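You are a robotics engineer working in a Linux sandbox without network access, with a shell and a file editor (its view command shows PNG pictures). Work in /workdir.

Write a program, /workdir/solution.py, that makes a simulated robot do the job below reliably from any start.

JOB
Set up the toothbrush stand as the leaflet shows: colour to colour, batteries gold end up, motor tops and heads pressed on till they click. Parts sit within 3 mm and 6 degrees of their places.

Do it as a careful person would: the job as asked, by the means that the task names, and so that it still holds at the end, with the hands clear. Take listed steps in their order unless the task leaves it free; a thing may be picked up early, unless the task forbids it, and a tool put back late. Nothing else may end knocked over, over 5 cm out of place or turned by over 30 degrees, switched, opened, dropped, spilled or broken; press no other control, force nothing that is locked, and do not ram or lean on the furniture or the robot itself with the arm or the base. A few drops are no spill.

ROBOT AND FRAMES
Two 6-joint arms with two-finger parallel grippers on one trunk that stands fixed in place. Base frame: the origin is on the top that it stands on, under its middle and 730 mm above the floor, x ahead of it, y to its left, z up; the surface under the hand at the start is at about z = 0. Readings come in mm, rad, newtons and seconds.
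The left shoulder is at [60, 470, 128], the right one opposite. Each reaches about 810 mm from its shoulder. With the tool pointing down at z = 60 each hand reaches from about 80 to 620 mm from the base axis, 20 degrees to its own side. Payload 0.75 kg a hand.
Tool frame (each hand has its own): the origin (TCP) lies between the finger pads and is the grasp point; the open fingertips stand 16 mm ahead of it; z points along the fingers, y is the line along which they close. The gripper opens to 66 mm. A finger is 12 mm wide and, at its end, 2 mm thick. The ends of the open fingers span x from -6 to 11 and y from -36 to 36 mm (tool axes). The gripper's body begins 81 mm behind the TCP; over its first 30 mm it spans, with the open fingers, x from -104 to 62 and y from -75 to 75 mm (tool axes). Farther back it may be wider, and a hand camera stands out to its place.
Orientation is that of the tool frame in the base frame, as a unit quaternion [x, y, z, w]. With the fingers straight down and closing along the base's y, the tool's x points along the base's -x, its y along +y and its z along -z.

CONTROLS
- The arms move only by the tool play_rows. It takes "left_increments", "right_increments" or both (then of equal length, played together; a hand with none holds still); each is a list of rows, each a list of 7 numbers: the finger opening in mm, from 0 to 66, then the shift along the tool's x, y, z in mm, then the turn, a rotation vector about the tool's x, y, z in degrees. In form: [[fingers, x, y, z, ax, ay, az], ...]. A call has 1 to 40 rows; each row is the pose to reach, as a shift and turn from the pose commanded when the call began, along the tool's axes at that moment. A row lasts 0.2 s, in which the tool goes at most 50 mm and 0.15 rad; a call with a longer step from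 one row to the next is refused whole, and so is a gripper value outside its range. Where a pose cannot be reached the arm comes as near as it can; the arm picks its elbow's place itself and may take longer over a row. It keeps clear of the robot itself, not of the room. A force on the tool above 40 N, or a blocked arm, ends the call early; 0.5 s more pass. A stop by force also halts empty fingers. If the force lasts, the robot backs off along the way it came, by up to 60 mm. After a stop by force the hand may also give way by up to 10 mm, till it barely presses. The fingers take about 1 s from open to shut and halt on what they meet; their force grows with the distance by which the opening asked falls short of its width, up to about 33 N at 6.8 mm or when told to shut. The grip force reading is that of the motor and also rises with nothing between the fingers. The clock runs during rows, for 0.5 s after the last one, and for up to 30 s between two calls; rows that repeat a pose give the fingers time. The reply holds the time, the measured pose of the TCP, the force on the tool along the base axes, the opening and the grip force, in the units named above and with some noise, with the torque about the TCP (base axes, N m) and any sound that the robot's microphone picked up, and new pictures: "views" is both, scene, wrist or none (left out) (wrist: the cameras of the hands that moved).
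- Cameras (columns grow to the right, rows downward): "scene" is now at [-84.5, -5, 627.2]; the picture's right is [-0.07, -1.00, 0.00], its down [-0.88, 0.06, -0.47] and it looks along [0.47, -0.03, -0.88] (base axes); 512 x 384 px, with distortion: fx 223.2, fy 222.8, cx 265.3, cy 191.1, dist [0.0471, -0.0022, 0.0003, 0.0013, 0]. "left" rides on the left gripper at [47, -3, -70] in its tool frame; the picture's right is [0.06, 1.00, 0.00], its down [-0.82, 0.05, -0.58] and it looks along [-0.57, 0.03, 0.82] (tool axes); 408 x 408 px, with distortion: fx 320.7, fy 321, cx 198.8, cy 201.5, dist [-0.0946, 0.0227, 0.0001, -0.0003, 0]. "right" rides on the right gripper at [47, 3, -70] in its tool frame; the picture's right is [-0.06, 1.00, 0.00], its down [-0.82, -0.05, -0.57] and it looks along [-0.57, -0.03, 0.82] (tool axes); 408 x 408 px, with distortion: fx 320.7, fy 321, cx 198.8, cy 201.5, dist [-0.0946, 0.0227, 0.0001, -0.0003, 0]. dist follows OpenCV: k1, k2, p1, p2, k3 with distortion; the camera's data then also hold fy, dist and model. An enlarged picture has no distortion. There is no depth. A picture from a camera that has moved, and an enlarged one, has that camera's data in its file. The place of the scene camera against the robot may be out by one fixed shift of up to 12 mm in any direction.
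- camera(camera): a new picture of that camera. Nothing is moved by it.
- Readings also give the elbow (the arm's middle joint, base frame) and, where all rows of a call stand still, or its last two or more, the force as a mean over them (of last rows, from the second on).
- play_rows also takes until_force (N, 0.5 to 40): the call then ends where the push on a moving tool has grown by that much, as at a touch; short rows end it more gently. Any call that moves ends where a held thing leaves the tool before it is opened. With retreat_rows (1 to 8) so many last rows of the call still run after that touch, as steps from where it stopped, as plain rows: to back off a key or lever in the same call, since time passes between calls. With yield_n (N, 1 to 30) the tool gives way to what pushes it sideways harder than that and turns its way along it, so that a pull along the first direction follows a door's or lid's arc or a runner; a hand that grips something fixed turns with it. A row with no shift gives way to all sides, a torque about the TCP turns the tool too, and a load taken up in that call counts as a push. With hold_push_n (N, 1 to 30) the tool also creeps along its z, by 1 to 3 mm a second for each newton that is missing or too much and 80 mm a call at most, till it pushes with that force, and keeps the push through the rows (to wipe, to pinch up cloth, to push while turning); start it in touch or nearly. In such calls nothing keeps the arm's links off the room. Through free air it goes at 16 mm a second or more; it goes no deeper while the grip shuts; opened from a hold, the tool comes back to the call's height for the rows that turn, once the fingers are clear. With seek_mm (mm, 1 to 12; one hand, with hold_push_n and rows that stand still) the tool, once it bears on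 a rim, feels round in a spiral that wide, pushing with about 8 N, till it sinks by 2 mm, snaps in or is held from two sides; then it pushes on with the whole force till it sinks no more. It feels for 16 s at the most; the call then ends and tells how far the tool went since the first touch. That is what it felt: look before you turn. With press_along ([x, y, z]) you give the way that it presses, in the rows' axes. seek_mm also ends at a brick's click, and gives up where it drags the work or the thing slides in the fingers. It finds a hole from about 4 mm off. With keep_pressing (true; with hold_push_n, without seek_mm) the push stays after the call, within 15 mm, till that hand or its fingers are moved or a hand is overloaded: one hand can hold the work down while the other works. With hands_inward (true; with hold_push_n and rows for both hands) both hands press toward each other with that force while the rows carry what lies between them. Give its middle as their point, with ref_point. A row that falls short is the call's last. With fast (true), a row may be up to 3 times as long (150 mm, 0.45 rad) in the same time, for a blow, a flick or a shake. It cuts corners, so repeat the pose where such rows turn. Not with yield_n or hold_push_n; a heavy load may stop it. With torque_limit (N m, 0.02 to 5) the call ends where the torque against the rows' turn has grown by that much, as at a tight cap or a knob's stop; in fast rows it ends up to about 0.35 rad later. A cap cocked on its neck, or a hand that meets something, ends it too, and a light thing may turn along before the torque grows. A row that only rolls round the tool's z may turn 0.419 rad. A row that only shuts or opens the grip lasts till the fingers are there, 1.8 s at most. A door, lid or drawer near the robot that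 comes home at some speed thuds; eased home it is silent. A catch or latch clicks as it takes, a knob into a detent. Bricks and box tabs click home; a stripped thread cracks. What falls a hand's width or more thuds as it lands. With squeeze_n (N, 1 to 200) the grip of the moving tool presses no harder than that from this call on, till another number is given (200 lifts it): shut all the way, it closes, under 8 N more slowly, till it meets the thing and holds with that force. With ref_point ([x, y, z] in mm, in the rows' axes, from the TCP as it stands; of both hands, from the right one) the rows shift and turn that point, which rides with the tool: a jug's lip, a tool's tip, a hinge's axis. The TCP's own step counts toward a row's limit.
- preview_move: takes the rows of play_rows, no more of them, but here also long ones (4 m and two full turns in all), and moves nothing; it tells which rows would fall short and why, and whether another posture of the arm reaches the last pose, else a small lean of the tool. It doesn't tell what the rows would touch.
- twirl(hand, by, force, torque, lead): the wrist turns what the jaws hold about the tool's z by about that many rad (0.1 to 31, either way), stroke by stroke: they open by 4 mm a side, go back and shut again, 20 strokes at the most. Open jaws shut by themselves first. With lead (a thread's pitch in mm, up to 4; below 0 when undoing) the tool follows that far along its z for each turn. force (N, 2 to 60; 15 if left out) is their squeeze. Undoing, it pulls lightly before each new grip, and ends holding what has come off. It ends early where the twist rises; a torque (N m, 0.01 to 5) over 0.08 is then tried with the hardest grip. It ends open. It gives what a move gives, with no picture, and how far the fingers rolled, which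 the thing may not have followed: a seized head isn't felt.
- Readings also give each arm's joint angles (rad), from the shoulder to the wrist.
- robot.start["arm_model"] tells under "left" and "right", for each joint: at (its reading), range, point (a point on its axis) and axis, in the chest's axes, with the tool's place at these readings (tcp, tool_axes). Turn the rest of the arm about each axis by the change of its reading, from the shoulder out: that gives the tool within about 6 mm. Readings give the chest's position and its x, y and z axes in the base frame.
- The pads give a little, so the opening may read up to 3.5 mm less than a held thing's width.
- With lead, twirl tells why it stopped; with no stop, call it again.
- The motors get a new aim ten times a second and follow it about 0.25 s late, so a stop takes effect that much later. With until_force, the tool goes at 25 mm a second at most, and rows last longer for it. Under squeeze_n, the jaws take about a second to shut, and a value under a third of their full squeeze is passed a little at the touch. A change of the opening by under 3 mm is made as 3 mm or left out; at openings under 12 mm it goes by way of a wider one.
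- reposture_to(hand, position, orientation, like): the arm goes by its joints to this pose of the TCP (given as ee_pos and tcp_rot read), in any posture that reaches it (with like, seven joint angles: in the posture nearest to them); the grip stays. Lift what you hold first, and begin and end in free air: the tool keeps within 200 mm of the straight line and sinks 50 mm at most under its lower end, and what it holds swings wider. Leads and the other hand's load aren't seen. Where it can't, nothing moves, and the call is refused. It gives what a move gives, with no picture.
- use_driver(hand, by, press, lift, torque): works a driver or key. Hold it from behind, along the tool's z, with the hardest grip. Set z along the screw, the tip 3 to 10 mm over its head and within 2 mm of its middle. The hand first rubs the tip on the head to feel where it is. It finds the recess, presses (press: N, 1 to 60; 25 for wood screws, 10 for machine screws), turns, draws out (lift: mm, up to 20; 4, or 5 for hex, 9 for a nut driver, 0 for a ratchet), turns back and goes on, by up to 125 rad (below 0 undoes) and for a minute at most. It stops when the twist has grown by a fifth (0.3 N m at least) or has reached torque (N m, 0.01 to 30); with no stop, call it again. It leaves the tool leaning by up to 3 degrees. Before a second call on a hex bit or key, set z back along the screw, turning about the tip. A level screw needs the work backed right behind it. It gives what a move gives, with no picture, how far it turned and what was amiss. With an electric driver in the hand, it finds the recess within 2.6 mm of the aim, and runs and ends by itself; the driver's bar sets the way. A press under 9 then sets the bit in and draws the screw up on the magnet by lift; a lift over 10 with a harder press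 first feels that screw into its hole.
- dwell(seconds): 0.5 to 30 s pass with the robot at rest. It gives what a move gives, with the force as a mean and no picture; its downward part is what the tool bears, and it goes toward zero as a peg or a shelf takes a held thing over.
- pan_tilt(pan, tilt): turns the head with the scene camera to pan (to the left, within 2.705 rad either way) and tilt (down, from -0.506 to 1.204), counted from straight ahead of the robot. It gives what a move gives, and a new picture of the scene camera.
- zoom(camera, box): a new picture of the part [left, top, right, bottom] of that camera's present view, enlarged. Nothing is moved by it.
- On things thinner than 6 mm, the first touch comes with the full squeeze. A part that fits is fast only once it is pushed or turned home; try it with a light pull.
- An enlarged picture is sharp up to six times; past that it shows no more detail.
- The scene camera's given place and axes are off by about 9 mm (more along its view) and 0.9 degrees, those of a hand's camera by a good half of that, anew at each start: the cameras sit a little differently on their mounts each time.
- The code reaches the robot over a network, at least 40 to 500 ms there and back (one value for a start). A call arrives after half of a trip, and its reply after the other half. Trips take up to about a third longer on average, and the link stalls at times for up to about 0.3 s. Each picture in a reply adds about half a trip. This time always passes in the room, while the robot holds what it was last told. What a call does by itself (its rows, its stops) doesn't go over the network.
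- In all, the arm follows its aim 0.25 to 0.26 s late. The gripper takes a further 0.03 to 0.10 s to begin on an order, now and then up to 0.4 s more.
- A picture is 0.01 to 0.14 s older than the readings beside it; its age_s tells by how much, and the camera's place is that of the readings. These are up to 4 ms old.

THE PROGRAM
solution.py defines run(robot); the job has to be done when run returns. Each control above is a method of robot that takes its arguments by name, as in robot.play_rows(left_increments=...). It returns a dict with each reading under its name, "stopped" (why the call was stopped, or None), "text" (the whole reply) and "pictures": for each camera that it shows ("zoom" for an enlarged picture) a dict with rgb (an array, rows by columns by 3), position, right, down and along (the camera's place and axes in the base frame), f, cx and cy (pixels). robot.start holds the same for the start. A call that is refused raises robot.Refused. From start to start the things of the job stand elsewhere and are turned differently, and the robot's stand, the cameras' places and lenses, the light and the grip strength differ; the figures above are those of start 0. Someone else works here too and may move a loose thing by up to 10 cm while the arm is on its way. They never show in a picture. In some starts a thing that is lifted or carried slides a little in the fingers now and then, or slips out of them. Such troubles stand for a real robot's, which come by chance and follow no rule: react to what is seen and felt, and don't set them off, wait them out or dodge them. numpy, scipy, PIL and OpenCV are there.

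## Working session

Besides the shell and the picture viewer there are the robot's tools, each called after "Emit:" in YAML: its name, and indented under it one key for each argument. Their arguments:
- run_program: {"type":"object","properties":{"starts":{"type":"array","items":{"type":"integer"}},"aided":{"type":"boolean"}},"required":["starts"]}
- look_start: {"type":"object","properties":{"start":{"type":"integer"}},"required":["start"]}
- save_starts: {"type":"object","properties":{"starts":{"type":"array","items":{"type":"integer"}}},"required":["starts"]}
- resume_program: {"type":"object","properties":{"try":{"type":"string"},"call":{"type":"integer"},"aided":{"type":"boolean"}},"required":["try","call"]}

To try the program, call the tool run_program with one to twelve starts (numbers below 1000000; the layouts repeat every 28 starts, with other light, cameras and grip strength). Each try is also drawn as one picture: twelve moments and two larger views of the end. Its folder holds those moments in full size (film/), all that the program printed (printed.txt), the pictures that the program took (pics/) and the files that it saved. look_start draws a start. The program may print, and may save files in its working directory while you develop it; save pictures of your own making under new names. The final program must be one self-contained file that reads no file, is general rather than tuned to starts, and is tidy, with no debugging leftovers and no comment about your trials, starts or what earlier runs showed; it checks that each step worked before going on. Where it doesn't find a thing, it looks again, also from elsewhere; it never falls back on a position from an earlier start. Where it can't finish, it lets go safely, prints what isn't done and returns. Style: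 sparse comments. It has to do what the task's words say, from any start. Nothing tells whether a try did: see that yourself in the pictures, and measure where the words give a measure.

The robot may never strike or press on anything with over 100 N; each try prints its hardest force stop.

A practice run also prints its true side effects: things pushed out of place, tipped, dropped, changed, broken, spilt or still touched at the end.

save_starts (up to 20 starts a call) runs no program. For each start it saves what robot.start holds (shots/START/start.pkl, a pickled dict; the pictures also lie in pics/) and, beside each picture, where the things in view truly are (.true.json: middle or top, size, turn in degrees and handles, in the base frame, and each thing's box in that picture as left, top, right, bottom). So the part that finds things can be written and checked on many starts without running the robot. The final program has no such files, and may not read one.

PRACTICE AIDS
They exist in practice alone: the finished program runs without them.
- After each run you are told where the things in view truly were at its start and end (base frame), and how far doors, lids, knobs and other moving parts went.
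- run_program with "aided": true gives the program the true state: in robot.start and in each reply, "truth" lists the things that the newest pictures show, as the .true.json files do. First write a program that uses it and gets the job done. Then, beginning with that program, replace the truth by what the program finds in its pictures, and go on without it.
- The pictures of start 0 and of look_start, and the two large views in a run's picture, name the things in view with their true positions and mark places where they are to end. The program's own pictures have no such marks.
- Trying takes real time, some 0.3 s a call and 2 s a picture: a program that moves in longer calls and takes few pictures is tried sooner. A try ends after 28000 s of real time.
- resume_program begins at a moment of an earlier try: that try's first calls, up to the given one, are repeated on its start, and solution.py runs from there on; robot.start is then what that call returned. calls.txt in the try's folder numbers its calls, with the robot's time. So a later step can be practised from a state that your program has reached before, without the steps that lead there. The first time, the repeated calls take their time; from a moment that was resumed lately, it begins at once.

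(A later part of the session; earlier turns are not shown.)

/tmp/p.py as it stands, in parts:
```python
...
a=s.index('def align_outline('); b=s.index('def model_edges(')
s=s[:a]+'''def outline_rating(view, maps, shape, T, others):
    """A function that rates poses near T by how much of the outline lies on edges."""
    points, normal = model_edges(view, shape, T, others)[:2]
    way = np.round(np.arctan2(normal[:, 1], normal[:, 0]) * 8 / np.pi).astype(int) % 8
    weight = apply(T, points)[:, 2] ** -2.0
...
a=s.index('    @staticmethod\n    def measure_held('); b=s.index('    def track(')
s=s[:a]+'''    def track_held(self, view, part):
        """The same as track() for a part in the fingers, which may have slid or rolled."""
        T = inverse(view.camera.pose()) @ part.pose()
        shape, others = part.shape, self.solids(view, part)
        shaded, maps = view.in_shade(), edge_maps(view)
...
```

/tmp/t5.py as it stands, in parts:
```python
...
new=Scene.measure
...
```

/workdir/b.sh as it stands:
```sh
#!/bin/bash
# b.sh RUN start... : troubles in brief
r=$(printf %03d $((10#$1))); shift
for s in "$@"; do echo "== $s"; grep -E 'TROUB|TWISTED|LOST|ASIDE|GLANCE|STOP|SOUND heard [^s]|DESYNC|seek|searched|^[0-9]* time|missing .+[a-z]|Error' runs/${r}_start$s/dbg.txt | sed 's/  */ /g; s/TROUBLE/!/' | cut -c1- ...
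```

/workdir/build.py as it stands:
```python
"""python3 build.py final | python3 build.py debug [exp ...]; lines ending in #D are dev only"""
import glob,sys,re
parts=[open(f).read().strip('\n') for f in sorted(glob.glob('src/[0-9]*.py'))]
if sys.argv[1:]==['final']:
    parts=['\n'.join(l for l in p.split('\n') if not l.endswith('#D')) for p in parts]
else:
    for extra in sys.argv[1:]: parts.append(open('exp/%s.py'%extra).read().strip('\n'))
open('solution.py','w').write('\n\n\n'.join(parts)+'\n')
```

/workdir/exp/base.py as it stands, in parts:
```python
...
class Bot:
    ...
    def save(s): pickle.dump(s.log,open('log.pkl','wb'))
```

```bash
cd /workdir && cat e.sh; ./e.sh 59 115 | cut -c1-3000; ls runs/059_start115; tail -40 runs/059_start115/printed.txt | cut -c1-200
```

```text
#!/bin/bash
# e.sh RUN start...: troubles, printed text, last review
r=$(printf %03d $((10#$1))); ./b.sh "$@" | sed 's/[0-9]* searched seat [^|]*| //g'; shift
for s in "$@"; do cat runs/${r}_start$s/printed.txt; echo -n "$s "; grep REVIEW runs/${r}_start$s/dbg.txt | tail -1 | tr -d "'(),[]" | awk '{printf "tube %s |",$4; for(i=8;i<=NF;i+=4) printf " %s",$i; print ""}'; done
== 115
159 ! nowhere to put the green handle | 262 STOPPED stopped in row 5 (left hand): the held thing left the tool; the commanded pose | 262 ! stopped in row 5 (left hand): the held thing left the tool; the commanded pose is no | 349 GLANCE yellow top 106 | 349 ! the yellow top has been moved | 366 LOST yellow top | 828 TWISTED red handle [2.7 5.5] [-2.1 0.6] | 846 TWISTED green handle [-2. -4.] [ 1.4 -0.6] | 859 TWISTED blue handle [-2.9 -6. ] [ 1.4 -1. ] | 860 time 1294 | 
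115 tube 0.5 | 2.7 2.3 -2.0 -3.3 5.5 1.4 -4.0 -6.0
calls.txt
dbg.txt
film
film.png
l002.pkl
l003.pkl
l004.pkl
l005.pkl
l006.pkl
l007.pkl
l008.pkl
l009.pkl
l010.pkl
l011.pkl
l012.pkl
l013.pkl
l014.pkl
l015.pkl
l016.pkl
l017.pkl
l018.pkl
l019.pkl
l020.pkl
l021.pkl
l022.pkl
l023.pkl
l024.pkl
l025.pkl
l026.pkl
l027.pkl
l028.pkl
l029.pkl
l030.pkl
l031.pkl
l032.pkl
l033.pkl
l034.pkl
l035.pkl
l036.pkl
l037.pkl
l038.pkl
l039.pkl
l040.pkl
l041.pkl
l042.pkl
l043.pkl
l044.pkl
l045.pkl
l046.pkl
l047.pkl
l048.pkl
l049.pkl
l050.pkl
l051.pkl
l052.pkl
l053.pkl
l054.pkl
l056.pkl
l057.pkl
l058.pkl
l059.pkl
l060.pkl
l061.pkl
l062.pkl
l063.pkl
l064.pkl
l065.pkl
l066.pkl
l067.pkl
l068.pkl
l069.pkl
l070.pkl
l071.pkl
l072.pkl
l073.pkl
l074.pkl
l075.pkl
l076.pkl
l077.pkl
l078.pkl
l079.pkl
l080.pkl
l082.pkl
l083.pkl
l084.pkl
l085.pkl
l086.pkl
l087.pkl
l088.pkl
l089.pkl
l090.pkl
l091.pkl
l092.pkl
l093.pkl
l094.pkl
l095.pkl
l096.pkl
l097.pkl
l098.pkl
l099.pkl
l100.pkl
l101.pkl
l102.pkl
l103.pkl
l104.pkl
l105.pkl
l108.pkl
l109.pkl
l110.pkl
l111.pkl
l112.pkl
l113.pkl
l114.pkl
l115.pkl
l116.pkl
l117.pkl
l118.pkl
l119.pkl
l120.pkl
l121.pkl
l122.pkl
l123.pkl
l124.pkl
l125.pkl
l126.pkl
l127.pkl
l128.pkl
l129.pkl
l130.pkl
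l131.pkl
l132.pkl
l133.pkl
l134.pkl
l135.pkl
l136.pkl
l137.pkl
l138.pkl
l139.pkl
l140.pkl
l141.pkl
l142.pkl
l143.pkl
l144.pkl
l145.pkl
l146.pkl
l147.pkl
l148.pkl
l149.pkl
l150.pkl
l151.pkl
l152.pkl
l153.pkl
l154.pkl
l155.pkl
l156.pkl
l157.pkl
l158.pkl
l159.pkl
l160.pkl
l161.pkl
l162.pkl
l163.pkl
l165.pkl
l166.pkl
l167.pkl
l168.pkl
l169.pkl
l170.pkl
l171.pkl
l172.pkl
l173.pkl
l174.pkl
l175.pkl
l176.pkl
l177.pkl
l178.pkl
l179.pkl
l180.pkl
l181.pkl
l182.pkl
l183.pkl
l184.pkl
l185.pkl
l186.pkl
l187.pkl
l188.pkl
l189.pkl
l190.pkl
l191.pkl
l192.pkl
l193.pkl
l194.pkl
l195.pkl
l196.pkl
l197.pkl
l198.pkl
l199.pkl
l200.pkl
l201.pkl
l202.pkl
l203.pkl
l204.pkl
l205.pkl
l206.pkl
l207.pkl
l208.pkl
l209.pkl
l210.pkl
l211.pkl
l212.pkl
l213.pkl
l214.pkl
l215.pkl
l216.pkl
l217.pkl
l218.pkl
l219.pkl
l220.pkl
l221.pkl
l222.pkl
l223.pkl
l224.pkl
l225.pkl
l226.pkl
l227.pkl
l228.pkl
l229.pkl
l230.pkl
l231.pkl
l232.pkl
l233.pkl
l234.pkl
l235.pkl
l236.pkl
l237.pkl
l238.pkl
l240.pkl
l241.pkl
l242.pkl
l243.pkl
l244.pkl
l245.pkl
l246.pkl
l247.pkl
l248.pkl
l249.pkl
l250.pkl
l251.pkl
l252.pkl
l253.pkl
l254.pkl
l255.pkl
l256.pkl
l257.pkl
l258.pkl
l259.pkl
l260.pkl
l261.pkl
l262.pkl
l263.pkl
l264.pkl
l265.pkl
l266.pkl
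l267.pkl
l268.pkl
l269.pkl
l270.pkl
l271.pkl
l272.pkl
log.pkl
pics
printed.txt
solution.py
state120.pkl
state144.pkl
state187.pkl
state210.pkl
state230.pkl
state250.pkl
state280.pkl
state300.pkl
state320.pkl
state33.pkl
state344.pkl
state366.pkl
state393.pkl
state415.pkl
state440.pkl
state460.pkl
state483.pkl
state503.pkl
state528.pkl
state556.pkl
state57.pkl
state586.pkl
state604.pkl
state634.pkl
state651.pkl
state684.pkl
state699.pkl
state719.pkl
state746.pkl
state762.pkl
state78.pkl
state810.pkl
state828.pkl
state846.pkl
state860.pkl
state99.pkl
v001.jpg
v002.jpg
v003.jpg
v004.jpg
v005.jpg
v006.jpg
v007.jpg
v008.jpg
v009.jpg
v010.jpg
v011.jpg
v012.jpg
v013.jpg
v014.jpg
v015.jpg
v016.jpg
v017.jpg
v018.jpg
v019.jpg
v020.jpg
v021.jpg
v022.jpg
v023.jpg
v024.jpg
v025.jpg
v026.jpg
v027.jpg
v028.jpg
v029.jpg
v030.jpg
v031.jpg
v032.jpg
v033.jpg
v034.jpg
v035.jpg
v036.jpg
v037.jpg
v038.jpg
v039.jpg
v040.jpg
v041.jpg
v042.jpg
v043.jpg
v044.jpg
v045.jpg
v046.jpg
v047.jpg
v048.jpg
v049.jpg
v050.jpg
v051.jpg
v052.jpg
v053.jpg
v054.jpg
v055.jpg
v056.jpg
v057.jpg
v058.jpg
v059.jpg
v060.jpg
v061.jpg
v062.jpg
v063.jpg
v064.jpg
v065.jpg
v066.jpg
v067.jpg
v068.jpg
v069.jpg
v070.jpg
v071.jpg
v072.jpg
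v073.jpg
v074.jpg
v075.jpg
v076.jpg
v077.jpg
v078.jpg
v079.jpg
v080.jpg
v081.jpg
v082.jpg
v083.jpg
v084.jpg
v085.jpg
v086.jpg
v087.jpg
v088.jpg
v089.jpg
v090.jpg
v091.jpg
v092.jpg
v093.jpg
v094.jpg
v095.jpg
v096.jpg
v097.jpg
v098.jpg
v099.jpg
v100.jpg
v101.jpg
v102.jpg
v103.jpg
v104.jpg
v105.jpg
v106.jpg
v107.jpg
v108.jpg
v109.jpg
v110.jpg
v111.jpg
v112.jpg
v113.jpg
v114.jpg
v115.jpg
v116.jpg
v117.jpg
v118.jpg
v119.jpg
v120.jpg
v121.jpg
v122.jpg
v123.jpg
v124.jpg
v125.jpg
v126.jpg
v127.jpg
v128.jpg
v129.jpg
v130.jpg
v131.jpg
v132.jpg
v133.jpg
v134.jpg
v135.jpg
v136.jpg
v137.jpg
v138.jpg
v139.jpg
v140.jpg
v141.jpg
v142.jpg
v143.jpg
v144.jpg
v145.jpg
v146.jpg
v147.jpg
v148.jpg
v149.jpg
v150.jpg
v151.jpg
v152.jpg
v153.jpg
v154.jpg
v155.jpg
v156.jpg
v157.jpg
v158.jpg
v159.jpg
v160.jpg
v161.jpg
v162.jpg
v163.jpg
v164.jpg
v165.jpg
v166.jpg
v167.jpg
v168.jpg
v169.jpg
v170.jpg
v171.jpg
v172.jpg
v173.jpg
v174.jpg
v175.jpg
v176.jpg
v177.jpg
v178.jpg
v179.jpg
v180.jpg
v181.jpg
v182.jpg
v183.jpg
v184.jpg
v185.jpg
v186.jpg
v187.jpg
v188.jpg
v189.jpg
v190.jpg
v191.jpg
v192.jpg
v193.jpg
v194.jpg
v195.jpg
v196.jpg
v197.jpg
v198.jpg
v199.jpg
v200.jpg
v201.jpg
v202.jpg
v203.jpg
v204.jpg
v205.jpg
v206.jpg
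v207.jpg
v208.jpg
v209.jpg
v210.jpg
v211.jpg
v212.jpg
v213.jpg
v214.jpg
v215.jpg
v216.jpg
v217.jpg
v218.jpg
v219.jpg
v220.jpg
v221.jpg
v222.jpg
v223.jpg
v224.jpg
v225.jpg
v226.jpg
v227.jpg
v228.jpg
v229.jpg
v230.jpg
v231.jpg
v232.jpg
v233.jpg
v234.jpg
v235.jpg
v236.jpg
v237.jpg
v238.jpg
v239.jpg
v240.jpg
v241.jpg
v242.jpg
v243.jpg
v244.jpg
v245.jpg
v246.jpg
v247.jpg
v248.jpg
v249.jpg
v250.jpg
v251.jpg
v252.jpg
v253.jpg
v254.jpg
v255.jpg
v256.jpg
v257.jpg
v258.jpg
v259.jpg
v260.jpg
v261.jpg
v262.jpg
v263.jpg
v264.jpg
v265.jpg
v266.jpg
v267.jpg
v268.jpg
v269.jpg
v270.jpg
v271.jpg
v272.jpg
```

```bash
cd /workdir && python3 lint.py && md5sum solution.py && cp solution.py final_v1.py && sed -n 1,330p solution.py
```

```text
2862 lines; comments 30 ; lengths >100: 0 >110: 0 >120: 0
unused arg rate _
unused arg slopes self
5153c2886b4c9fc67c85ee61db91edab  solution.py
"""Sets up the toothbrush stand: beaker and tube, handles, batteries, motor tops, heads.

Every thing has a solid model whose outline is fitted to the pictures. One Kalman filter holds
the poses of the things together with the errors of the cameras and of the arms' readings.
Lengths are in mm and angles in rad.
"""
import contextlib
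import copy
import functools
import itertools

import cv2
import numpy as np
from scipy.spatial import ConvexHull
from scipy.spatial.transform import Rotation

DEG = np.pi / 180
EX, EY, EZ = np.eye(3)


class Trouble(Exception):
    """A step did not work as planned."""


def unit(v):
    return v / np.maximum(np.linalg.norm(v, axis=-1, keepdims=True), 1e-12)


def turn(vector):
    return Rotation.from_rotvec(np.array(vector, float)).as_matrix()


def turn_of(R):
    return Rotation.from_matrix(R).as_rotvec()


def pose(R=np.eye(3), p=(0, 0, 0)):
    R, p = np.asarray(R, float), np.asarray(p, float)
    T = np.zeros(np.broadcast_shapes(R.shape[:-2], p.shape[:-1]) + (4, 4))
    T[..., :3, :3], T[..., :3, 3], T[..., 3, 3] = R, p, 1
    return T


def flat(x, y, yaw=0.0):
    return pose(turn(EZ * yaw), (x, y, 0))


def moved(T, by):
    return pose(T[..., :3, :3], T[..., :3, 3] + by)


def inverse(T):
    R = np.swapaxes(T[..., :3, :3], -1, -2)
    return pose(R, -(R @ T[..., :3, 3:])[..., 0])


def apply(T, points):
    return points @ np.swapaxes(T[..., :3, :3], -1, -2) + T[..., None, :3, 3]


def point(T, local):
    return T[..., :3, :3] @ np.asarray(local, float) + T[..., :3, 3]


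def frame(z, x):
    """Rotation with the given z axis and with its x axis as near as may be to x."""
    z, x = np.broadcast_arrays(unit(np.asarray(z, float)), x)
    y = unit(np.cross(z, x + [1e-7, 2e-7, 3e-7]))
    return np.stack([np.cross(y, z), y, z], -1)


def adjoint(T):
    """Maps a small shift and turn in T's axes to a twist in the axes of T's parent."""
    A = np.zeros((6, 6))
    A[:3, :3] = A[3:, 3:] = T[:3, :3]
    A[:3, 3:] = np.cross(T[:3, 3], T[:3, :3].T).T
    return A


def yaw_of(T):
    return np.arctan2(T[..., 1, 0], T[..., 0, 0])


def tilt_of(T):
    return np.arccos(np.clip(T[..., 2, 2], -1, 1))


def wrap(angle, period=2 * np.pi):
    return (angle + period / 2) % period - period / 2


def spread(shift, angle):
    """Standard deviations of a pose: three shifts in mm and three turns given in degrees."""
    return np.r_[np.broadcast_to(shift, 3), np.broadcast_to(angle, 3) * DEG]


# Solid models. A thing's z is its upright axis and its front is -x.

WOOD, BOARD, WHITE, BLACK, RED, YELLOW, GREEN, BLUE, TEAL, ORANGE, GOLD, OTHER, HOLE = range(13)
COLOURS = {"red": RED, "yellow": YELLOW, "green": GREEN, "blue": BLUE}
ROW = {"red": 81.0, "yellow": 27.0, "green": -27.0, "blue": -81.0}
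SIDES = 32
AROUND = np.arange(SIDES) * 2 * np.pi / SIDES
PLATE_Z, BOARD_Z, BOARD_HALF = 14.0, 8.0, 110.0
SOCKET_X, SOCKET_Z, FLOOR_Z, BUTTON_Z, BRUSH_Z = -34.0, 44.0, 16.0, 55.0, 59.7
BEAKER_AT, TUBE_AT = (28.0, 54.0), (28.0, -54.0)
TUBE = np.array([(16, 14.5, 14.5), (40, 13.4, 16.2), (63, 10.6, 18), (87, 6, 19.8),
                 (110, 0.6, 21.5)])
LEAFLET_HALF, LEAFLET_RUN, LEAFLET_Z = 212.0, 154.0, 266.0


def ring(z, rx, ry=None, at=(0, 0)):
    ry = rx if ry is None else ry
    return np.c_[at[0] + rx * np.cos(AROUND), at[1] + ry * np.sin(AROUND), np.full(SIDES, z)]


def square(z, x0, x1, y0, y1, corner=0.05):
    arc = np.linspace(0, np.pi / 2, SIDES // 4)
    middles = [(x1 - corner, y1 - corner), (x0 + corner, y1 - corner),
               (x0 + corner, y0 + corner), (x1 - corner, y0 + corner)]
    return np.vstack([np.c_[x + corner * np.cos(arc + i * np.pi / 2),
                            y + corner * np.sin(arc + i * np.pi / 2), np.full(len(arc), z)]
                      for i, (x, y) in enumerate(middles)])


def piece(low, high, side, bottom=None):
    return low, high, [side] * SIDES + [side if bottom is None else bottom, side]


def lathe(profile, at=(0, 0)):
    """Pieces from rows (z, radius, colour from here up to the next row)."""
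    return [piece(ring(a[0], a[1], at=at), ring(b[0], b[1], at=at), a[2])
            for a, b in zip(profile, profile[1:])]


def patch(z, radius, colour, at=(0, 0)):
    return piece(ring(z - 0.03, radius, at=at), ring(z + 0.03, radius, at=at), colour)


def sideways(x, z, ry, rz=None):
    return ring(x, ry, rz)[:, [2, 0, 1]] + [0, 0, z]


class Shape:
    """Convex pieces, each spanned by two rings, with a colour class on every face."""

    def __init__(self, pieces, blocks=(), is_round=False, pitch=None, count=900):
        self.is_round = is_round
        self.low, self.high, self.colour = (np.array(v) for v in zip(*pieces))
        self.blocks = list(blocks)
        corners = np.concatenate([self.low, self.high], 1)
        middle = (self.low + self.high) / 2
        axis = unit(self.high.mean(1) - self.low.mean(1))[:, None]
        cap = unit(np.cross(self.low[:, 8] - self.low[:, 0], self.low[:, 16] - self.low[:, 0]))
        cap = (cap * np.sign((cap * axis[:, 0]).sum(1, keepdims=True)))[:, None]
        rise = self.high - self.low
        side = unit(np.cross(np.roll(middle, -1, 1) - middle, rise + np.roll(rise, -1, 1)))
        side *= np.sign((side * (middle - middle.mean(1, keepdims=True))).sum(2, keepdims=True))
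        self.normal = np.concatenate([side, -cap, cap], 1)
        self.offset = (self.normal @ corners.transpose(0, 2, 1)).max(2)
        self.middles = corners.mean(1)
        self.radii = np.linalg.norm(corners - self.middles[:, None], axis=2).max(1)
        self.corners = corners.reshape(-1, 3)
        self.middle = (self.corners.min(0) + self.corners.max(0)) / 2
        self.radius = np.linalg.norm(self.corners - self.middle, axis=1).max()
        self.pitch = pitch or max(0.8, self.radius / 50)
        rings = np.unique(np.concatenate([self.low, self.high]).round(4), axis=0)
        self.rim, self.rim_way = self.along(rings.reshape(-1, 3),
                                            np.roll(rings, -1, 1).reshape(-1, 3))
        self.skin = self.cover(count)

    def along(self, a, b):
        """Evenly spaced points on the segments from a to b, and their directions."""
        length = np.linalg.norm(b - a, axis=1)
        end = np.cumsum(length)
        s = np.arange(self.pitch / 2, end[-1], self.pitch)
        i = np.searchsorted(end, s)
        way = unit(b - a)[i]
        return b[i] - way * (end[i] - s)[:, None], way

    def outline(self, eye):
        """Points that may lie on an edge in a picture taken from eye, and the edges' directions."""
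        facing = self.normal[:, :SIDES] @ eye > self.offset[:, :SIDES]
        change = facing != np.roll(facing, 1, 1)
        if not change.any():
            return self.rim, self.rim_way
        points, way = self.along(self.low[change], self.high[change])
        return np.vstack([self.rim, points]), np.vstack([self.rim_way, way])

    def cast(self, eye, rays):
        """For the rays that hit: their indices, the distances and the colours, farthest first."""
        to = self.middles - eye
        reach = rays @ to.T
        i, j = np.nonzero((to ** 2).sum(1) - reach ** 2 < self.radii ** 2)
        slope = np.einsum("nfk,nk->nf", self.normal[j], rays[i])
        t = (self.offset - self.normal @ eye)[j] / np.where(np.abs(slope) < 1e-9, 1e-9, slope)
        enter = np.where(slope <= -1e-9, t, -np.inf)
        face, near = enter.argmax(1), enter.max(1)
        hit = np.nonzero((near > 0) & (near < np.where(slope > -1e-9, t, np.inf).min(1)))[0]
        hit = hit[np.argsort(-near[hit])]
        return i[hit], near[hit], self.colour[j[hit], face[hit]]

    def cover(self, count):
        """Points spread over the outside: places, normals times area, colours."""
        ends = [np.broadcast_to(r.mean(1, keepdims=True), r.shape) for r in (self.low, self.high)]
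        a = np.stack([self.low, ends[0], ends[1]], 1)
        b = np.stack([self.high, self.low, self.high], 1)
        a2, b2 = np.roll(a, -1, 2), np.roll(b, -1, 2)
        area = np.cumsum(np.linalg.norm(np.cross(b2 - a, b - a2), axis=-1)) / 2
        n = np.arange(count) + 0.5
        at = np.unravel_index(np.searchsorted(area, n / count * area[-1]), a.shape[:3])
        u, v = (n * 0.7549 % 1)[:, None], (n * 0.5698 % 1)[:, None]
        v = np.where(at[1][:, None] > 0, np.sqrt(v), v)
        places = (a[at] * (1 - u) + a2[at] * u) * (1 - v) + (b[at] * (1 - u) + b2[at] * u) * v
        face = at[0], np.where(at[1] > 0, SIDES - 1 + at[1], at[2])
        normals = self.normal[face]
        depth = self.normal @ (places + 0.02 * normals).T - self.offset[..., None]
        depth[at[0], 0, np.arange(count)] = 1
        bare = depth.max(1).min(0) > 0
        return places[bare], normals[bare] * area[-1] / count, self.colour[face][bare]


def post(z0, z1, r0, r1=None, at=(0, 0)):
    """An upright cone as an obstacle."""
    return "post", np.array([at[0], at[1], (z0 + z1) / 2]), (r0, r0 if r1 is None else r1, z1 - z0)


def box(x0, x1, y0, y1, z0, z1):
    low, high = np.array([x0, y0, z0]), np.array([x1, y1, z1])
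    return "box", (low + high) / 2, (high - low) / 2


def handle_shape(colour, with_button=False):
    body = lathe([(0, 12.3, WHITE), (0.8, 13.1, WHITE), (33, 13.2, colour), (69.3, 13.2, WHITE),
                  (77.3, 13, WHITE), (78, 12.3)])
    button = [piece(sideways(-14.3, BUTTON_Z, 3, 4), sideways(-12.2, BUTTON_Z, 5.5, 7.5), OTHER)]
    return Shape(body + [patch(78, 8, OTHER)] + button * with_button, [post(0, 78, 13)],
                 not with_button)


def battery_shape():
    return Shape(lathe([(0, 6.4, BLACK), (0.6, 7, BLACK), (36, 7.1, GOLD),
                        (48.3, 7.2, BLACK), (49, 6.5)])
                 + lathe([(49, 2.7, OTHER), (50.3, 2.7)]) + [patch(0, 5, OTHER)],
                 [post(0, 50, 7)], True)


def top_shape(colour):
    body = lathe([(0, 12.5, colour), (0.8, 13.2, colour), (28.8, 13.2, WHITE), (38.3, 11.2, WHITE),
                  (45, 7.6)])
    return Shape(body + lathe([(45, 2.1, WHITE), (59, 2.1)]) + [patch(0, 8, OTHER)],
                 [post(0, 34, 13), post(34, 45, 12.5, 8), post(45, 59, 2)], True)


def head_shape(colour):
    neck = lathe([(0, 6.45, colour), (17.55, 6.63, WHITE), (35.6, 4.27, WHITE), (55, 3.26)])
    brush = [piece(sideways(-2, BRUSH_Z, 6.56), sideways(3, BRUSH_Z, 6.56), WHITE),
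             piece(sideways(-10.3, BRUSH_Z, 5.75), sideways(-2, BRUSH_Z, 5.75), WHITE, OTHER)]
    return Shape(neck + brush,
                 [post(0, 17, 6.5), post(17, 53, 6.5, 3.3), box(-10.5, 3.3, -6.7, 6.7, 53, 67)])


def beaker_shape():
    return Shape(lathe([(0, 24, ORANGE), (74.2, 28.2)]) + [patch(74.2, 25, HOLE)],
                 [post(0, 75, 24, 28)], True)


def tube_shape():
    body = [piece(ring(*a), ring(*b), TEAL) for a, b in zip(TUBE, TUBE[1:])]
    return Shape(lathe([(0, 14, WHITE), (16, 14)]) + body,
                 [post(0, 45, 14.5, 16), box(-12.5, 12.5, -18, 18, 45, 66),
                  box(-9.5, 9.5, -19.5, 19.5, 66, 84), box(-6, 6, -21, 21, 84, 98),
                  box(-3.5, 3.5, -21.5, 21.5, 98, 110)])


def stand_shape():
    def plate(z, inset):
        return square(z, -62.5 + inset, 62.5 - inset, -110 + inset, 110 - inset, 4 - inset)

    pieces = [piece(plate(0, 0), plate(PLATE_Z - 1.5, 0), WHITE),
              piece(plate(PLATE_Z - 1.5, 0), plate(PLATE_Z, 1.5), WHITE)]
    blocks = [box(-62.5, 62.5, -110, 110, 0, PLATE_Z)]
    cups = [((SOCKET_X, ROW[name]), 18.2, SOCKET_Z, colour) for name, colour in COLOURS.items()]
    for at, radius, z, colour in cups + [(BEAKER_AT, 28.6, 24, OTHER), (TUBE_AT, 18.5, 32, OTHER)]:
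        pieces += lathe([(PLATE_Z, radius, colour), (z, radius)], at)
        pieces.append(patch(z, radius - 4.5, OTHER, at))
        blocks.append(post(PLATE_Z, z, radius, at=at))
    return Shape(pieces, blocks, pitch=1.6, count=2400)


def board_shape(radius, z):
    """A parts board with its row of holders or pins."""
    h, row = BOARD_HALF, [(-68, y * 55 / 54) for y in ROW.values()]
    return Shape([piece(square(0, -h, h, -h, h), square(BOARD_Z, -h, h, -h, h), BOARD)]
                 + [lathe([(BOARD_Z, radius, OTHER), (z, radius)], at)[0] for at in row],
                 [box(-h, h, -h, h, 0, BOARD_Z)] + [post(BOARD_Z, z, radius, at=at) for at in row])


def leaflet_shape():
    h, run = LEAFLET_HALF, LEAFLET_RUN
    return Shape([piece(square(0, 0, run + 26, -h, h), square(LEAFLET_Z, run - 1, run + 1, -h, h),
                        WHITE)], [("tent", np.array([run, 0, 0]), (run, h, LEAFLET_Z))])


FINGER = np.array([(16, -1.4, 8.5, -0.1, 1.7), (-36, -20.2, 19.3, 5.15, 23.3),
                   (-50, -26, 27, 6.3, 40), (-80, -26, 27, 6.3, 60)])


@functools.lru_cache(8)
def fingers_shape(opening):
    """Both fingers in the tool frame, from rows (z, x0, x1, inner face, outer face)."""
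    pieces = []
    for side in (1, -1):
        rings = [square(z, x0, x1, *sorted([side * (opening / 2 + a), side * (opening / 2 + b)]))
                 for z, x0, x1, a, b in FINGER]
        pieces += [piece(low, high, OTHER if i else BLACK)
                   for i, (high, low) in enumerate(zip(rings, rings[1:]))]
    return Shape(pieces, pitch=1.0)


# Pictures. A colour is described by log(R/G), log(G/B) and the log of its brightness.

TINTS = [  # class, share of a usual picture, mean, standard deviations, their correlation
    (WOOD, 0.35, (0.30, 0.33, 4.60), (0.06, 0.07, 0.30), 0.6),
    (BOARD, 0.15, (0.23, 0.40, 4.75), (0.04, 0.08, 0.25), 0.5),
    (WHITE, 0.15, (0.06, 0.08, 5.00), (0.045, 0.06, 0.35), 0.6),
    (BLACK, 0.10, (0.10, 0.12, 3.50), (0.10, 0.11, 0.35), 0.7),
    (RED, 0.02, (0.92, 0.14, 4.25), (0.18, 0.09, 0.35), 0.3),
    (YELLOW, 0.02, (0.22, 1.12, 4.55), (0.05, 0.25, 0.35), 0.3),
    (GREEN, 0.02, (-0.43, 0.45, 4.45), (0.14, 0.10, 0.38), -0.2),
```

Emit:
run_program:
  starts: [26,27,103,105,107,108]

```text
start 26: the program ran to its end; ended at 1305 s after 806 calls; force stops 0; side effects: none; picture: runs/060_start26/film.png
truly, at the start (base frame, mm): red brush handle middle [297.0, 216.0, 47.0], turned -75.0 degrees; black brush battery middle [287.0, 385.0, 7.0], turned -165.0 degrees; yellow brush handle middle [269.0, 321.0, 47.0], turned -75.0 degrees; black brush battery middle [334.0, 282.0, 33.0], turned -24.0 degrees; green brush handle middle [400.0, 111.0, 13.0], turned 12.0 degrees; black brush battery middle [235.0, 237.0, 33.0], turned 20.0 degrees; blue brush handle middle [283.0, 268.0, 47.0], turned -75.0 degrees; black brush battery middle [320.0, 162.0, 33.0], turned -39.0 degrees; orange rinse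 beaker middle [423.0, 424.0, 26.0], turned -90.0 degrees; teal toothpaste tube middle [276.0, -345.0, 63.0], turned -130.0 degrees; red motor top middle [303.0, -251.0, 21.0], turned -177.0 degrees; red brush head middle [213.0, -361.0, 41.0], turned -90.0 degrees; yellow motor top middle [466.0, -322.0, 13.0], turned -166.0 degrees; yellow brush head middle [213.0, -307.0, 41.0], turned -90.0 degrees; green motor top middle [356.0, -323.0, 21.0], turned 20.0 degrees; green brush head middle [213.0, -253.0, 41.0], turned -90.0 degrees
truly, at the end (base frame, mm): red brush handle middle [241.0, 61.0, 55.0], turned -90.0 degrees; black brush battery middle [242.0, -101.0, 83.0], turned 117.0 degrees; yellow brush handle middle [241.0, 7.0, 55.0], turned -89.0 degrees; black brush battery middle [241.0, 61.0, 83.0], turned -36.0 degrees; green brush handle middle [241.0, -47.0, 55.0], turned -92.0 degrees; black brush battery middle [241.0, -47.0, 83.0], turned -42.0 degrees; blue brush handle middle [241.0, -101.0, 55.0], turned -91.0 degrees; black brush battery middle [242.0, 7.0, 83.0], turned -48.0 degrees; orange rinse beaker middle [302.0, 35.0, 54.0], turned 28.0 degrees; teal toothpaste tube middle [303.0, -75.0, 71.0], turned -90.0 degrees; red motor top middle [241.0, 61.0, 124.0], turned -65.0 degrees; red brush head middle [239.0, 61.0, 171.0], turned -93.0 degrees; yellow motor top middle [241.0, 7.0, 124.0], turned -111.0 degrees; yellow brush head middle [239.0, 7.0, 171.0], turned -91.0 degrees; green motor top middle [241.0, -47.0, 124.0], turned -60.0 degrees; green brush head middle [239.0, -47.0, 171.0], turned -91.0 degrees

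start 27: the program ran to its end; ended at 1314 s after 674 calls; force stops 0; side effects: none; picture: runs/060_start27/film.png
truly, at the start (base frame, mm): red brush handle middle [300.0, 372.0, 47.0], turned 179.0 degrees; black brush battery middle [294.0, 509.0, 25.0], turned -69.0 degrees; yellow brush handle middle [358.0, 494.0, 47.0], turned 1.0 degrees; black brush battery middle [362.0, 450.0, 33.0], turned -132.0 degrees; green brush handle middle [398.0, 307.0, 47.0], turned 94.0 degrees; black brush battery middle [315.0, 464.0, 33.0], turned 61.0 degrees; blue brush handle middle [390.0, 374.0, 47.0], turned -10.0 degrees; black brush battery middle [244.0, 488.0, 33.0], turned 117.0 degrees; orange rinse beaker middle [438.0, 461.0, 46.0], turned 125.0 degrees; teal toothpaste tube middle [443.0, -87.0, 63.0], turned 30.0 degrees; red motor top middle [219.0, -4.0, 13.0], turned -145.0 degrees; red brush head middle [259.0, -201.0, 41.0], turned -97.0 degrees; yellow motor top middle [347.0, -172.0, 21.0], turned -42.0 degrees; yellow brush head middle [266.0, -147.0, 41.0], turned -97.0 degrees; green motor top middle [345.0, -118.0, 21.0], turned -45.0 degrees; green brush head middle [273.0, -94.0, 41.0], turned -97.0 degrees
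truly, at the end (base frame, mm): red brush handle middle [291.0, 211.0, 55.0], turned -90.0 degrees; yellow brush handle middle [291.0, 157.0, 55.0], turned -89.0 degrees; black brush battery middle [292.0, 157.0, 83.0], turned -131.0 degrees; green brush handle middle [291.0, 103.0, 55.0], turned -90.0 degrees; blue brush handle middle [291.0, 49.0, 55.0], turned -89.0 degrees; orange rinse beaker middle [353.0, 184.0, 54.0], turned 120.0 degrees; teal toothpaste tube middle [352.0, 76.0, 71.0], turned 90.0 degrees; red motor top middle [291.0, 211.0, 124.0], turned -95.0 degrees; red brush head middle [290.0, 210.0, 171.0], turned -88.0 degrees; yellow motor top middle [291.0, 157.0, 124.0], turned -104.0 degrees; yellow brush head middle [290.0, 157.0, 171.0], turned -86.0 degrees; green motor top middle [291.0, 103.0, 124.0], turned -142.0 degrees; green brush head middle [290.0, 103.0, 171.0], turned -86.0 degrees; blue motor top middle [291.0, 49.0, 124.0], turned 3.0 degrees; blue brush head middle [289.0, 49.0, 171.0], turned -87.0 degrees; brush handle board middle [335.0, 390.0, 10.0], turned -90.0 degrees

start 103: the program ran to its end; ended at 1360 s after 791 calls; force stops 0; side effects: none; picture: runs/060_start103/film.png
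truly, at the start (base frame, mm): red brush handle middle [336.0, 332.0, 47.0], turned 168.0 degrees; black brush battery middle [310.0, 256.0, 33.0], turned 107.0 degrees; yellow brush handle middle [368.0, 434.0, 13.0], turned 3.0 degrees; black brush battery middle [277.0, 289.0, 33.0], turned 159.0 degrees; green brush handle middle [246.0, 125.0, 13.0], turned 0.0 degrees; black brush battery middle [289.0, 338.0, 33.0], turned 177.0 degrees; blue brush handle middle [315.0, 379.0, 47.0], turned 128.0 degrees; black brush battery middle [371.0, 176.0, 33.0], turned 3.0 degrees; orange rinse beaker middle [416.0, 307.0, 46.0], turned 41.0 degrees; teal toothpaste tube middle [361.0, -355.0, 55.0], turned -139.0 degrees; red motor top middle [476.0, -217.0, 13.0], turned -24.0 degrees; red brush head middle [263.0, -311.0, 41.0], turned -90.0 degrees; yellow motor top middle [490.0, -118.0, 13.0], turned -126.0 degrees; yellow brush head middle [263.0, -257.0, 41.0], turned -90.0 degrees; green motor top middle [347.0, -109.0, 16.0], turned 56.0 degrees; green brush head middle [263.0, -203.0, 41.0], turned -90.0 degrees
truly, at the end (base frame, mm): red brush handle middle [291.0, 111.0, 55.0], turned -89.0 degrees; black brush battery middle [291.0, 58.0, 83.0], turned 91.0 degrees; yellow brush handle middle [291.0, 57.0, 55.0], turned -89.0 degrees; green brush handle middle [291.0, 3.0, 55.0], turned -89.0 degrees; black brush battery middle [291.0, 111.0, 83.0], turned 174.0 degrees; blue brush handle middle [291.0, -51.0, 55.0], turned -90.0 degrees; black brush battery middle [291.0, -51.0, 83.0], turned 11.0 degrees; orange rinse beaker middle [353.0, 84.0, 54.0], turned 30.0 degrees; teal toothpaste tube middle [354.0, -24.0, 71.0], turned -90.0 degrees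; red motor top middle [291.0, 111.0, 124.0], turned 122.0 degrees; red brush head middle [290.0, 111.0, 171.0], turned -88.0 degrees; yellow motor top middle [291.0, 57.0, 124.0], turned 26.0 degrees; yellow brush head middle [289.0, 57.0, 171.0], turned -88.0 degrees; green motor top middle [291.0, 3.0, 124.0], turned 161.0 degrees; green brush head middle [290.0, 3.0, 171.0], turned -89.0 degrees; blue motor top middle [291.0, -51.0, 124.0], turned -131.0 degrees

start 105: the program ran to its end; ended at 1565 s after 831 calls; force stops 0; side effects: none; picture: runs/060_start105/film.png
truly, at the start (base frame, mm): red brush handle middle [276.0, 202.0, 47.0], turned -87.0 degrees; black brush battery middle [272.0, 265.0, 33.0], turned -28.0 degrees; yellow brush handle middle [330.0, 316.0, 47.0], turned -139.0 degrees; black brush battery middle [248.0, 298.0, 33.0], turned 169.0 degrees; green brush handle middle [379.0, 310.0, 47.0], turned 115.0 degrees; black brush battery middle [232.0, 224.0, 33.0], turned 99.0 degrees; blue brush handle middle [219.0, 390.0, 13.0], turned 6.0 degrees; black brush battery middle [328.0, 154.0, 33.0], turned -180.0 degrees; orange rinse beaker middle [362.0, 235.0, 46.0], turned -107.0 degrees; teal toothpaste tube middle [372.0, -236.0, 63.0], turned -116.0 degrees; red motor top middle [287.0, -183.0, 21.0], turned 103.0 degrees; red brush head middle [205.0, -354.0, 41.0], turned -90.0 degrees; yellow motor top middle [414.0, -134.0, 13.0], turned 57.0 degrees; yellow brush head middle [204.0, -300.0, 41.0], turned -90.0 degrees; green motor top middle [358.0, -333.0, 21.0], turned 48.0 degrees; green brush head middle [204.0, -246.0, 41.0], turned -90.0 degrees
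truly, at the end (base frame, mm): red brush handle middle [241.0, 61.0, 55.0], turned -89.0 degrees; yellow brush handle middle [241.0, 7.0, 55.0], turned -90.0 degrees; green brush handle middle [241.0, -47.0, 55.0], turned -89.0 degrees; blue brush handle middle [241.0, -101.0, 55.0], turned -92.0 degrees; black brush battery middle [240.0, 61.0, 83.0], turned 167.0 degrees; orange rinse beaker middle [303.0, 34.0, 54.0], turned -118.0 degrees; teal toothpaste tube middle [303.0, -73.0, 71.0], turned -90.0 degrees; red motor top middle [241.0, 61.0, 124.0], turned -159.0 degrees; red brush head middle [239.0, 61.0, 171.0], turned -87.0 degrees; yellow motor top middle [241.0, 7.0, 124.0], turned 88.0 degrees; yellow brush head middle [239.0, 7.0, 171.0], turned -91.0 degrees; green motor top middle [241.0, -47.0, 124.0], turned -37.0 degrees; green brush head middle [239.0, -47.0, 171.0], turned -91.0 degrees; blue motor top middle [241.0, -101.0, 124.0], turned 16.0 degrees; blue brush head middle [239.0, -101.0, 171.0], turned -94.0 degrees; brush head board middle [276.0, -273.0, 11.0], turned -90.0 degrees

start 107: the program ran to its end; ended at 1645 s after 890 calls; force stops 0; side effects: none; picture: runs/060_start107/film.png
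truly, at the start (base frame, mm): red brush handle middle [340.0, 401.0, 47.0], turned -87.0 degrees; black brush battery middle [358.0, 450.0, 33.0], turned -130.0 degrees; yellow brush handle middle [299.0, 589.0, 13.0], turned -179.0 degrees; black brush battery middle [391.0, 432.0, 33.0], turned 27.0 degrees; green brush handle middle [235.0, 605.0, 13.0], turned 3.0 degrees; black brush battery middle [390.0, 464.0, 33.0], turned 48.0 degrees; blue brush handle middle [388.0, 544.0, 47.0], turned -86.0 degrees; black brush battery middle [239.0, 351.0, 33.0], turned 58.0 degrees; orange rinse beaker middle [423.0, 352.0, 46.0], turned -49.0 degrees; teal toothpaste tube middle [444.0, 4.0, 63.0], turned -68.0 degrees; red motor top middle [359.0, -164.0, 21.0], turned -1.0 degrees; red brush head middle [263.0, -161.0, 41.0], turned -90.0 degrees; yellow motor top middle [428.0, -119.0, 21.0], turned 30.0 degrees; yellow brush head middle [263.0, -107.0, 41.0], turned -90.0 degrees; green motor top middle [248.0, 65.0, 13.0], turned 72.0 degrees; green brush head middle [263.0, -53.0, 41.0], turned -90.0 degrees
truly, at the end (base frame, mm): red brush handle middle [291.0, 261.0, 55.0], turned -90.0 degrees; black brush battery middle [292.0, 207.0, 83.0], turned -140.0 degrees; yellow brush handle middle [291.0, 207.0, 55.0], turned -92.0 degrees; black brush battery middle [291.0, 153.0, 83.0], turned 32.0 degrees; green brush handle middle [291.0, 153.0, 55.0], turned -90.0 degrees; black brush battery middle [291.0, 99.0, 83.0], turned 51.0 degrees; blue brush handle middle [291.0, 99.0, 55.0], turned -91.0 degrees; orange rinse beaker middle [353.0, 234.0, 54.0], turned -50.0 degrees; teal toothpaste tube middle [353.0, 125.0, 71.0], turned -93.0 degrees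; red motor top middle [291.0, 261.0, 124.0], turned -45.0 degrees; red brush head middle [289.0, 261.0, 171.0], turned -92.0 degrees; yellow motor top middle [291.0, 207.0, 124.0], turned -123.0 degrees; yellow brush head middle [290.0, 207.0, 171.0], turned -94.0 degrees; green motor top middle [291.0, 153.0, 124.0], turned 106.0 degrees; green brush head middle [289.0, 153.0, 171.0], turned -88.0 degrees; blue motor top middle [291.0, 99.0, 124.0], turned -34.0 degrees

start 108: the program ran to its end; ended at 1385 s after 733 calls; force stops 0; side effects: none; picture: runs/060_start108/film.png
truly, at the start (base frame, mm): red brush handle middle [262.0, 448.0, 47.0], turned 160.0 degrees; black brush battery middle [276.0, 489.0, 33.0], turned -84.0 degrees; yellow brush handle middle [276.0, 545.0, 47.0], turned -167.0 degrees; black brush battery middle [301.0, 455.0, 33.0], turned -27.0 degrees; green brush handle middle [254.0, 364.0, 47.0], turned 153.0 degrees; black brush battery middle [215.0, 417.0, 33.0], turned -89.0 degrees; blue brush handle middle [352.0, 477.0, 47.0], turned 4.0 degrees; black brush battery middle [215.0, 341.0, 33.0], turned -18.0 degrees; orange rinse beaker middle [328.0, 383.0, 46.0], turned 106.0 degrees; teal toothpaste tube middle [345.0, -166.0, 63.0], turned -5.0 degrees; red motor top middle [464.0, -170.0, 13.0], turned 157.0 degrees; red brush head middle [213.0, -161.0, 41.0], turned -90.0 degrees; yellow motor top middle [386.0, 19.0, 21.0], turned -3.0 degrees; yellow brush head middle [213.0, -107.0, 41.0], turned -90.0 degrees; green motor top middle [153.0, -47.0, 13.0], turned -143.0 degrees; green brush head middle [213.0, -53.0, 41.0], turned -90.0 degrees
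truly, at the end (base frame, mm): red brush handle middle [241.0, 261.0, 55.0], turned -90.0 degrees; yellow brush handle middle [241.0, 207.0, 55.0], turned -90.0 degrees; black brush battery middle [240.0, 207.0, 83.0], turned -29.0 degrees; green brush handle middle [241.0, 153.0, 55.0], turned -89.0 degrees; blue brush handle middle [241.0, 99.0, 55.0], turned -90.0 degrees; orange rinse beaker middle [303.0, 235.0, 54.0], turned 109.0 degrees; teal toothpaste tube middle [304.0, 127.0, 71.0], turned 88.0 degrees; red motor top middle [241.0, 261.0, 124.0], turned 51.0 degrees; red brush head middle [239.0, 261.0, 171.0], turned -91.0 degrees; yellow motor top middle [241.0, 207.0, 124.0], turned -85.0 degrees; yellow brush head middle [239.0, 207.0, 171.0], turned -91.0 degrees; green motor top middle [241.0, 153.0, 124.0], turned -118.0 degrees; green brush head middle [239.0, 153.0, 171.0], turned -89.0 degrees; blue motor top middle [241.0, 99.0, 124.0], turned -29.0 degrees; blue brush head middle [239.0, 99.0, 171.0], turned -91.0 degrees; brush handle board middle [285.0, 444.0, 10.0], turned -90.0 degrees
```

```bash
cd /workdir && for s in 26 27 103 105 107 108; do echo "== $s: $(cat runs/060_start$s/printed.txt)"; ls runs/060_start$s/film | tr '\n' ' '; done; python3 -c "
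from PIL import Image
print(Image.open('runs/060_start26/film.png').size)"
```

```text
== 26: 
00_0s.png 01_55s.png 02_90s.png 03_155s.png 04_217s.png 05_307s.png 06_427s.png 07_587s.png 08_783s.png 09_972s.png 10_1134s.png 11_1305s.png == 27: 
00_0s.png 01_51s.png 02_86s.png 03_144s.png 04_213s.png 05_308s.png 06_427s.png 07_598s.png 08_783s.png 09_974s.png 10_1139s.png 11_1314s.png == 103: 
00_0s.png 01_50s.png 02_99s.png 03_149s.png 04_216s.png 05_308s.png 06_482s.png 07_662s.png 08_820s.png 09_960s.png 10_1186s.png 11_1360s.png == 105: 
00_0s.png 01_60s.png 02_96s.png 03_155s.png 04_257s.png 05_370s.png 06_570s.png 07_748s.png 08_922s.png 09_1133s.png 10_1326s.png 11_1565s.png == 107: 
00_0s.png 01_56s.png 02_91s.png 03_162s.png 04_238s.png 05_395s.png 06_548s.png 07_802s.png 08_940s.png 09_1158s.png 10_1358s.png 11_1645s.png == 108: 
00_0s.png 01_44s.png 02_92s.png 03_137s.png 04_198s.png 05_323s.png 06_454s.png 07_713s.png 08_845s.png 09_990s.png 10_1220s.png 11_1385s.png (1280, 1000)
```

View /workdir/runs/060_start26/film.png

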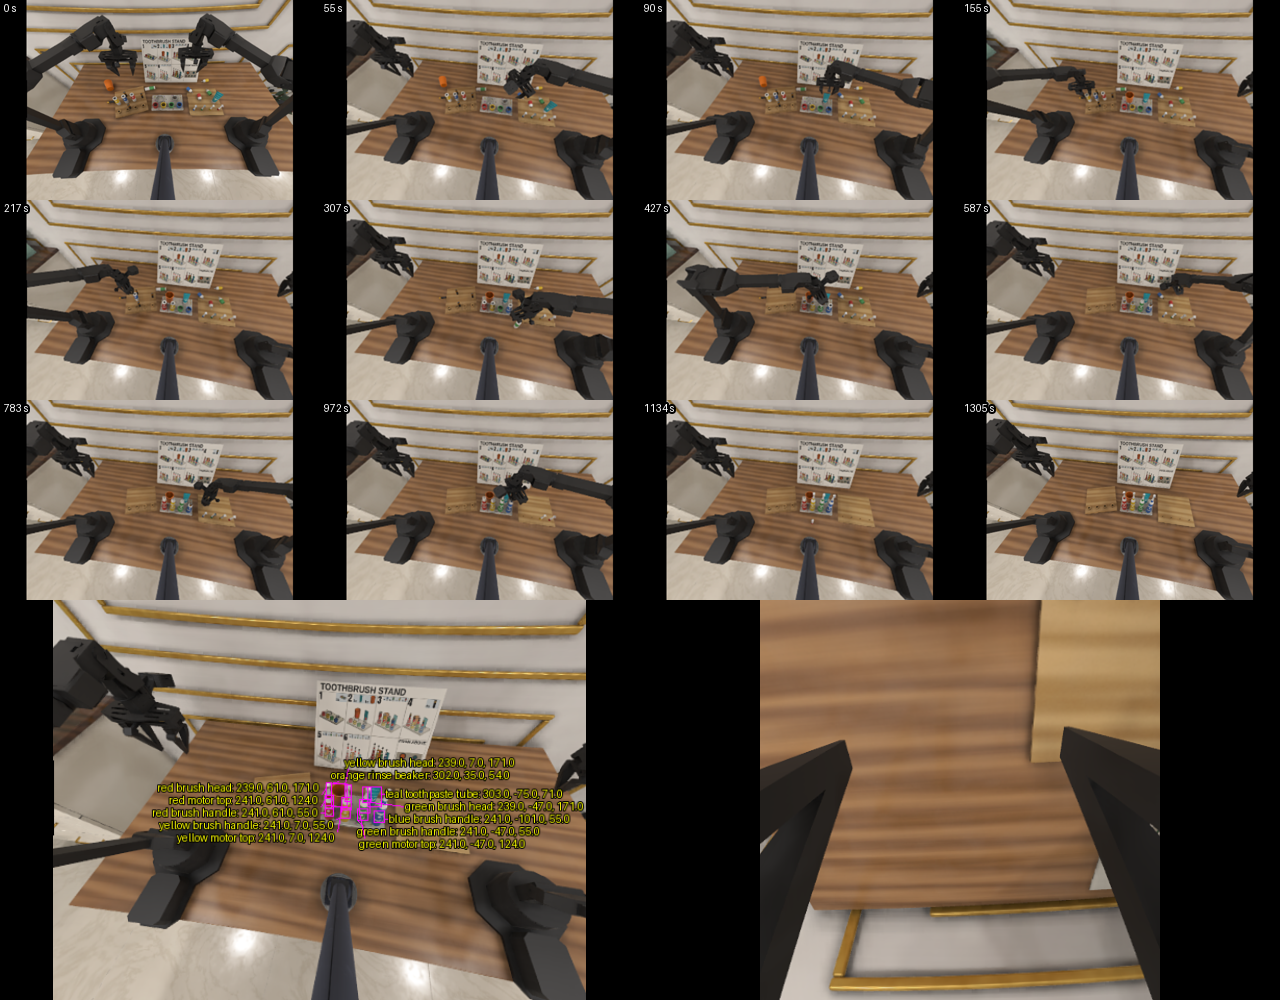

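```bash
cd /workdir && for s in 26 27 103 105 107 108; do ls runs/060_start$s/pics | grep -v json | tail -6 | tr '\n' ' '; ls runs/060_start$s/pics | wc -l; done; tail -30 runs/060_start26/calls.txt | cut -c1-160; ls runs/060_start26
```

```text
855_zoom.png 856_zoom.png 858_zoom.png 859_zoom.png 861_zoom.png 862_zoom.png 684
723_zoom.png 724_zoom.png 726_zoom.png 727_zoom.png 729_zoom.png 730_zoom.png 616
840_zoom.png 841_zoom.png 844_zoom.png 845_zoom.png 847_zoom.png 848_zoom.png 716
877_zoom.png 880_zoom.png 882_zoom.png 884_zoom.png 891_zoom.png 892_zoom.png 748
943_zoom.png 944_zoom.png 946_zoom.png 947_zoom.png 949_zoom.png 950_zoom.png 872
784_zoom.png 785_zoom.png 787_zoom.png 788_zoom.png 790_zoom.png 791_zoom.png 640
777 1233.8 s zoom
778 1242.1 s play_rows
779 1246.6 s play_rows
780 1246.7 s zoom
781 1247.5 s zoom
782 1252.3 s play_rows
783 1257.0 s play_rows
784 1257.2 s zoom
785 1258.3 s zoom
786 1263.3 s play_rows
787 1267.5 s play_rows
788 1267.6 s zoom
789 1268.6 s zoom
790 1270.5 s play_rows
791 1270.7 s zoom
792 1271.8 s zoom
793 1276.6 s play_rows
794 1280.7 s play_rows
795 1280.9 s zoom
796 1282.3 s zoom
797 1286.9 s play_rows
798 1287.0 s zoom
799 1288.2 s zoom
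800 1295.5 s play_rows
801 1295.7 s zoom
802 1296.4 s zoom
803 1300.0 s play_rows
804 1300.1 s zoom
805 1301.2 s zoom
806 1305.3 s play_rows
calls.txt
film
film.png
pics
printed.txt
solution.py
```

```bash
cd /workdir && cat > last.py <<'E'
import sys,glob
from PIL import Image,ImageDraw
run=int(sys.argv[1]); n=int(sys.argv[2]); starts=sys.argv[3:]
W=260
out=Image.new('RGB',(W*(n+1),W*len(starts)))
for r,s in enumerate(starts):
    d=f'runs/{run:03d}_start{s}'
    ps=sorted(glob.glob(d+'/pics/*.png'),key=lambda p:int(p.split('/')[-1].split('_')[0]))[-n:]
    for c,p in enumerate(ps):
        im=Image.open(p).convert('RGB'); im.thumbnail((W,W)); out.paste(im,(c*W,r*W))
    im=Image.open(sorted(glob.glob(d+'/film/*'))[-1]).convert('RGB'); w,h=im.size
    im=im.crop((w*.25,h*.25,w*.8,h*.75)); im=im.resize((W,int(W*im.size[1]/im.size[0]))); out.paste(im,(n*W,r*W))
    ImageDraw.Draw(out).text((2,r*W+2),s,fill=(255,255,0))
out.save('/tmp/a.png')
E
python3 last.py 60 5 26 27 103 105 107 108
```

```text
(no output)
```

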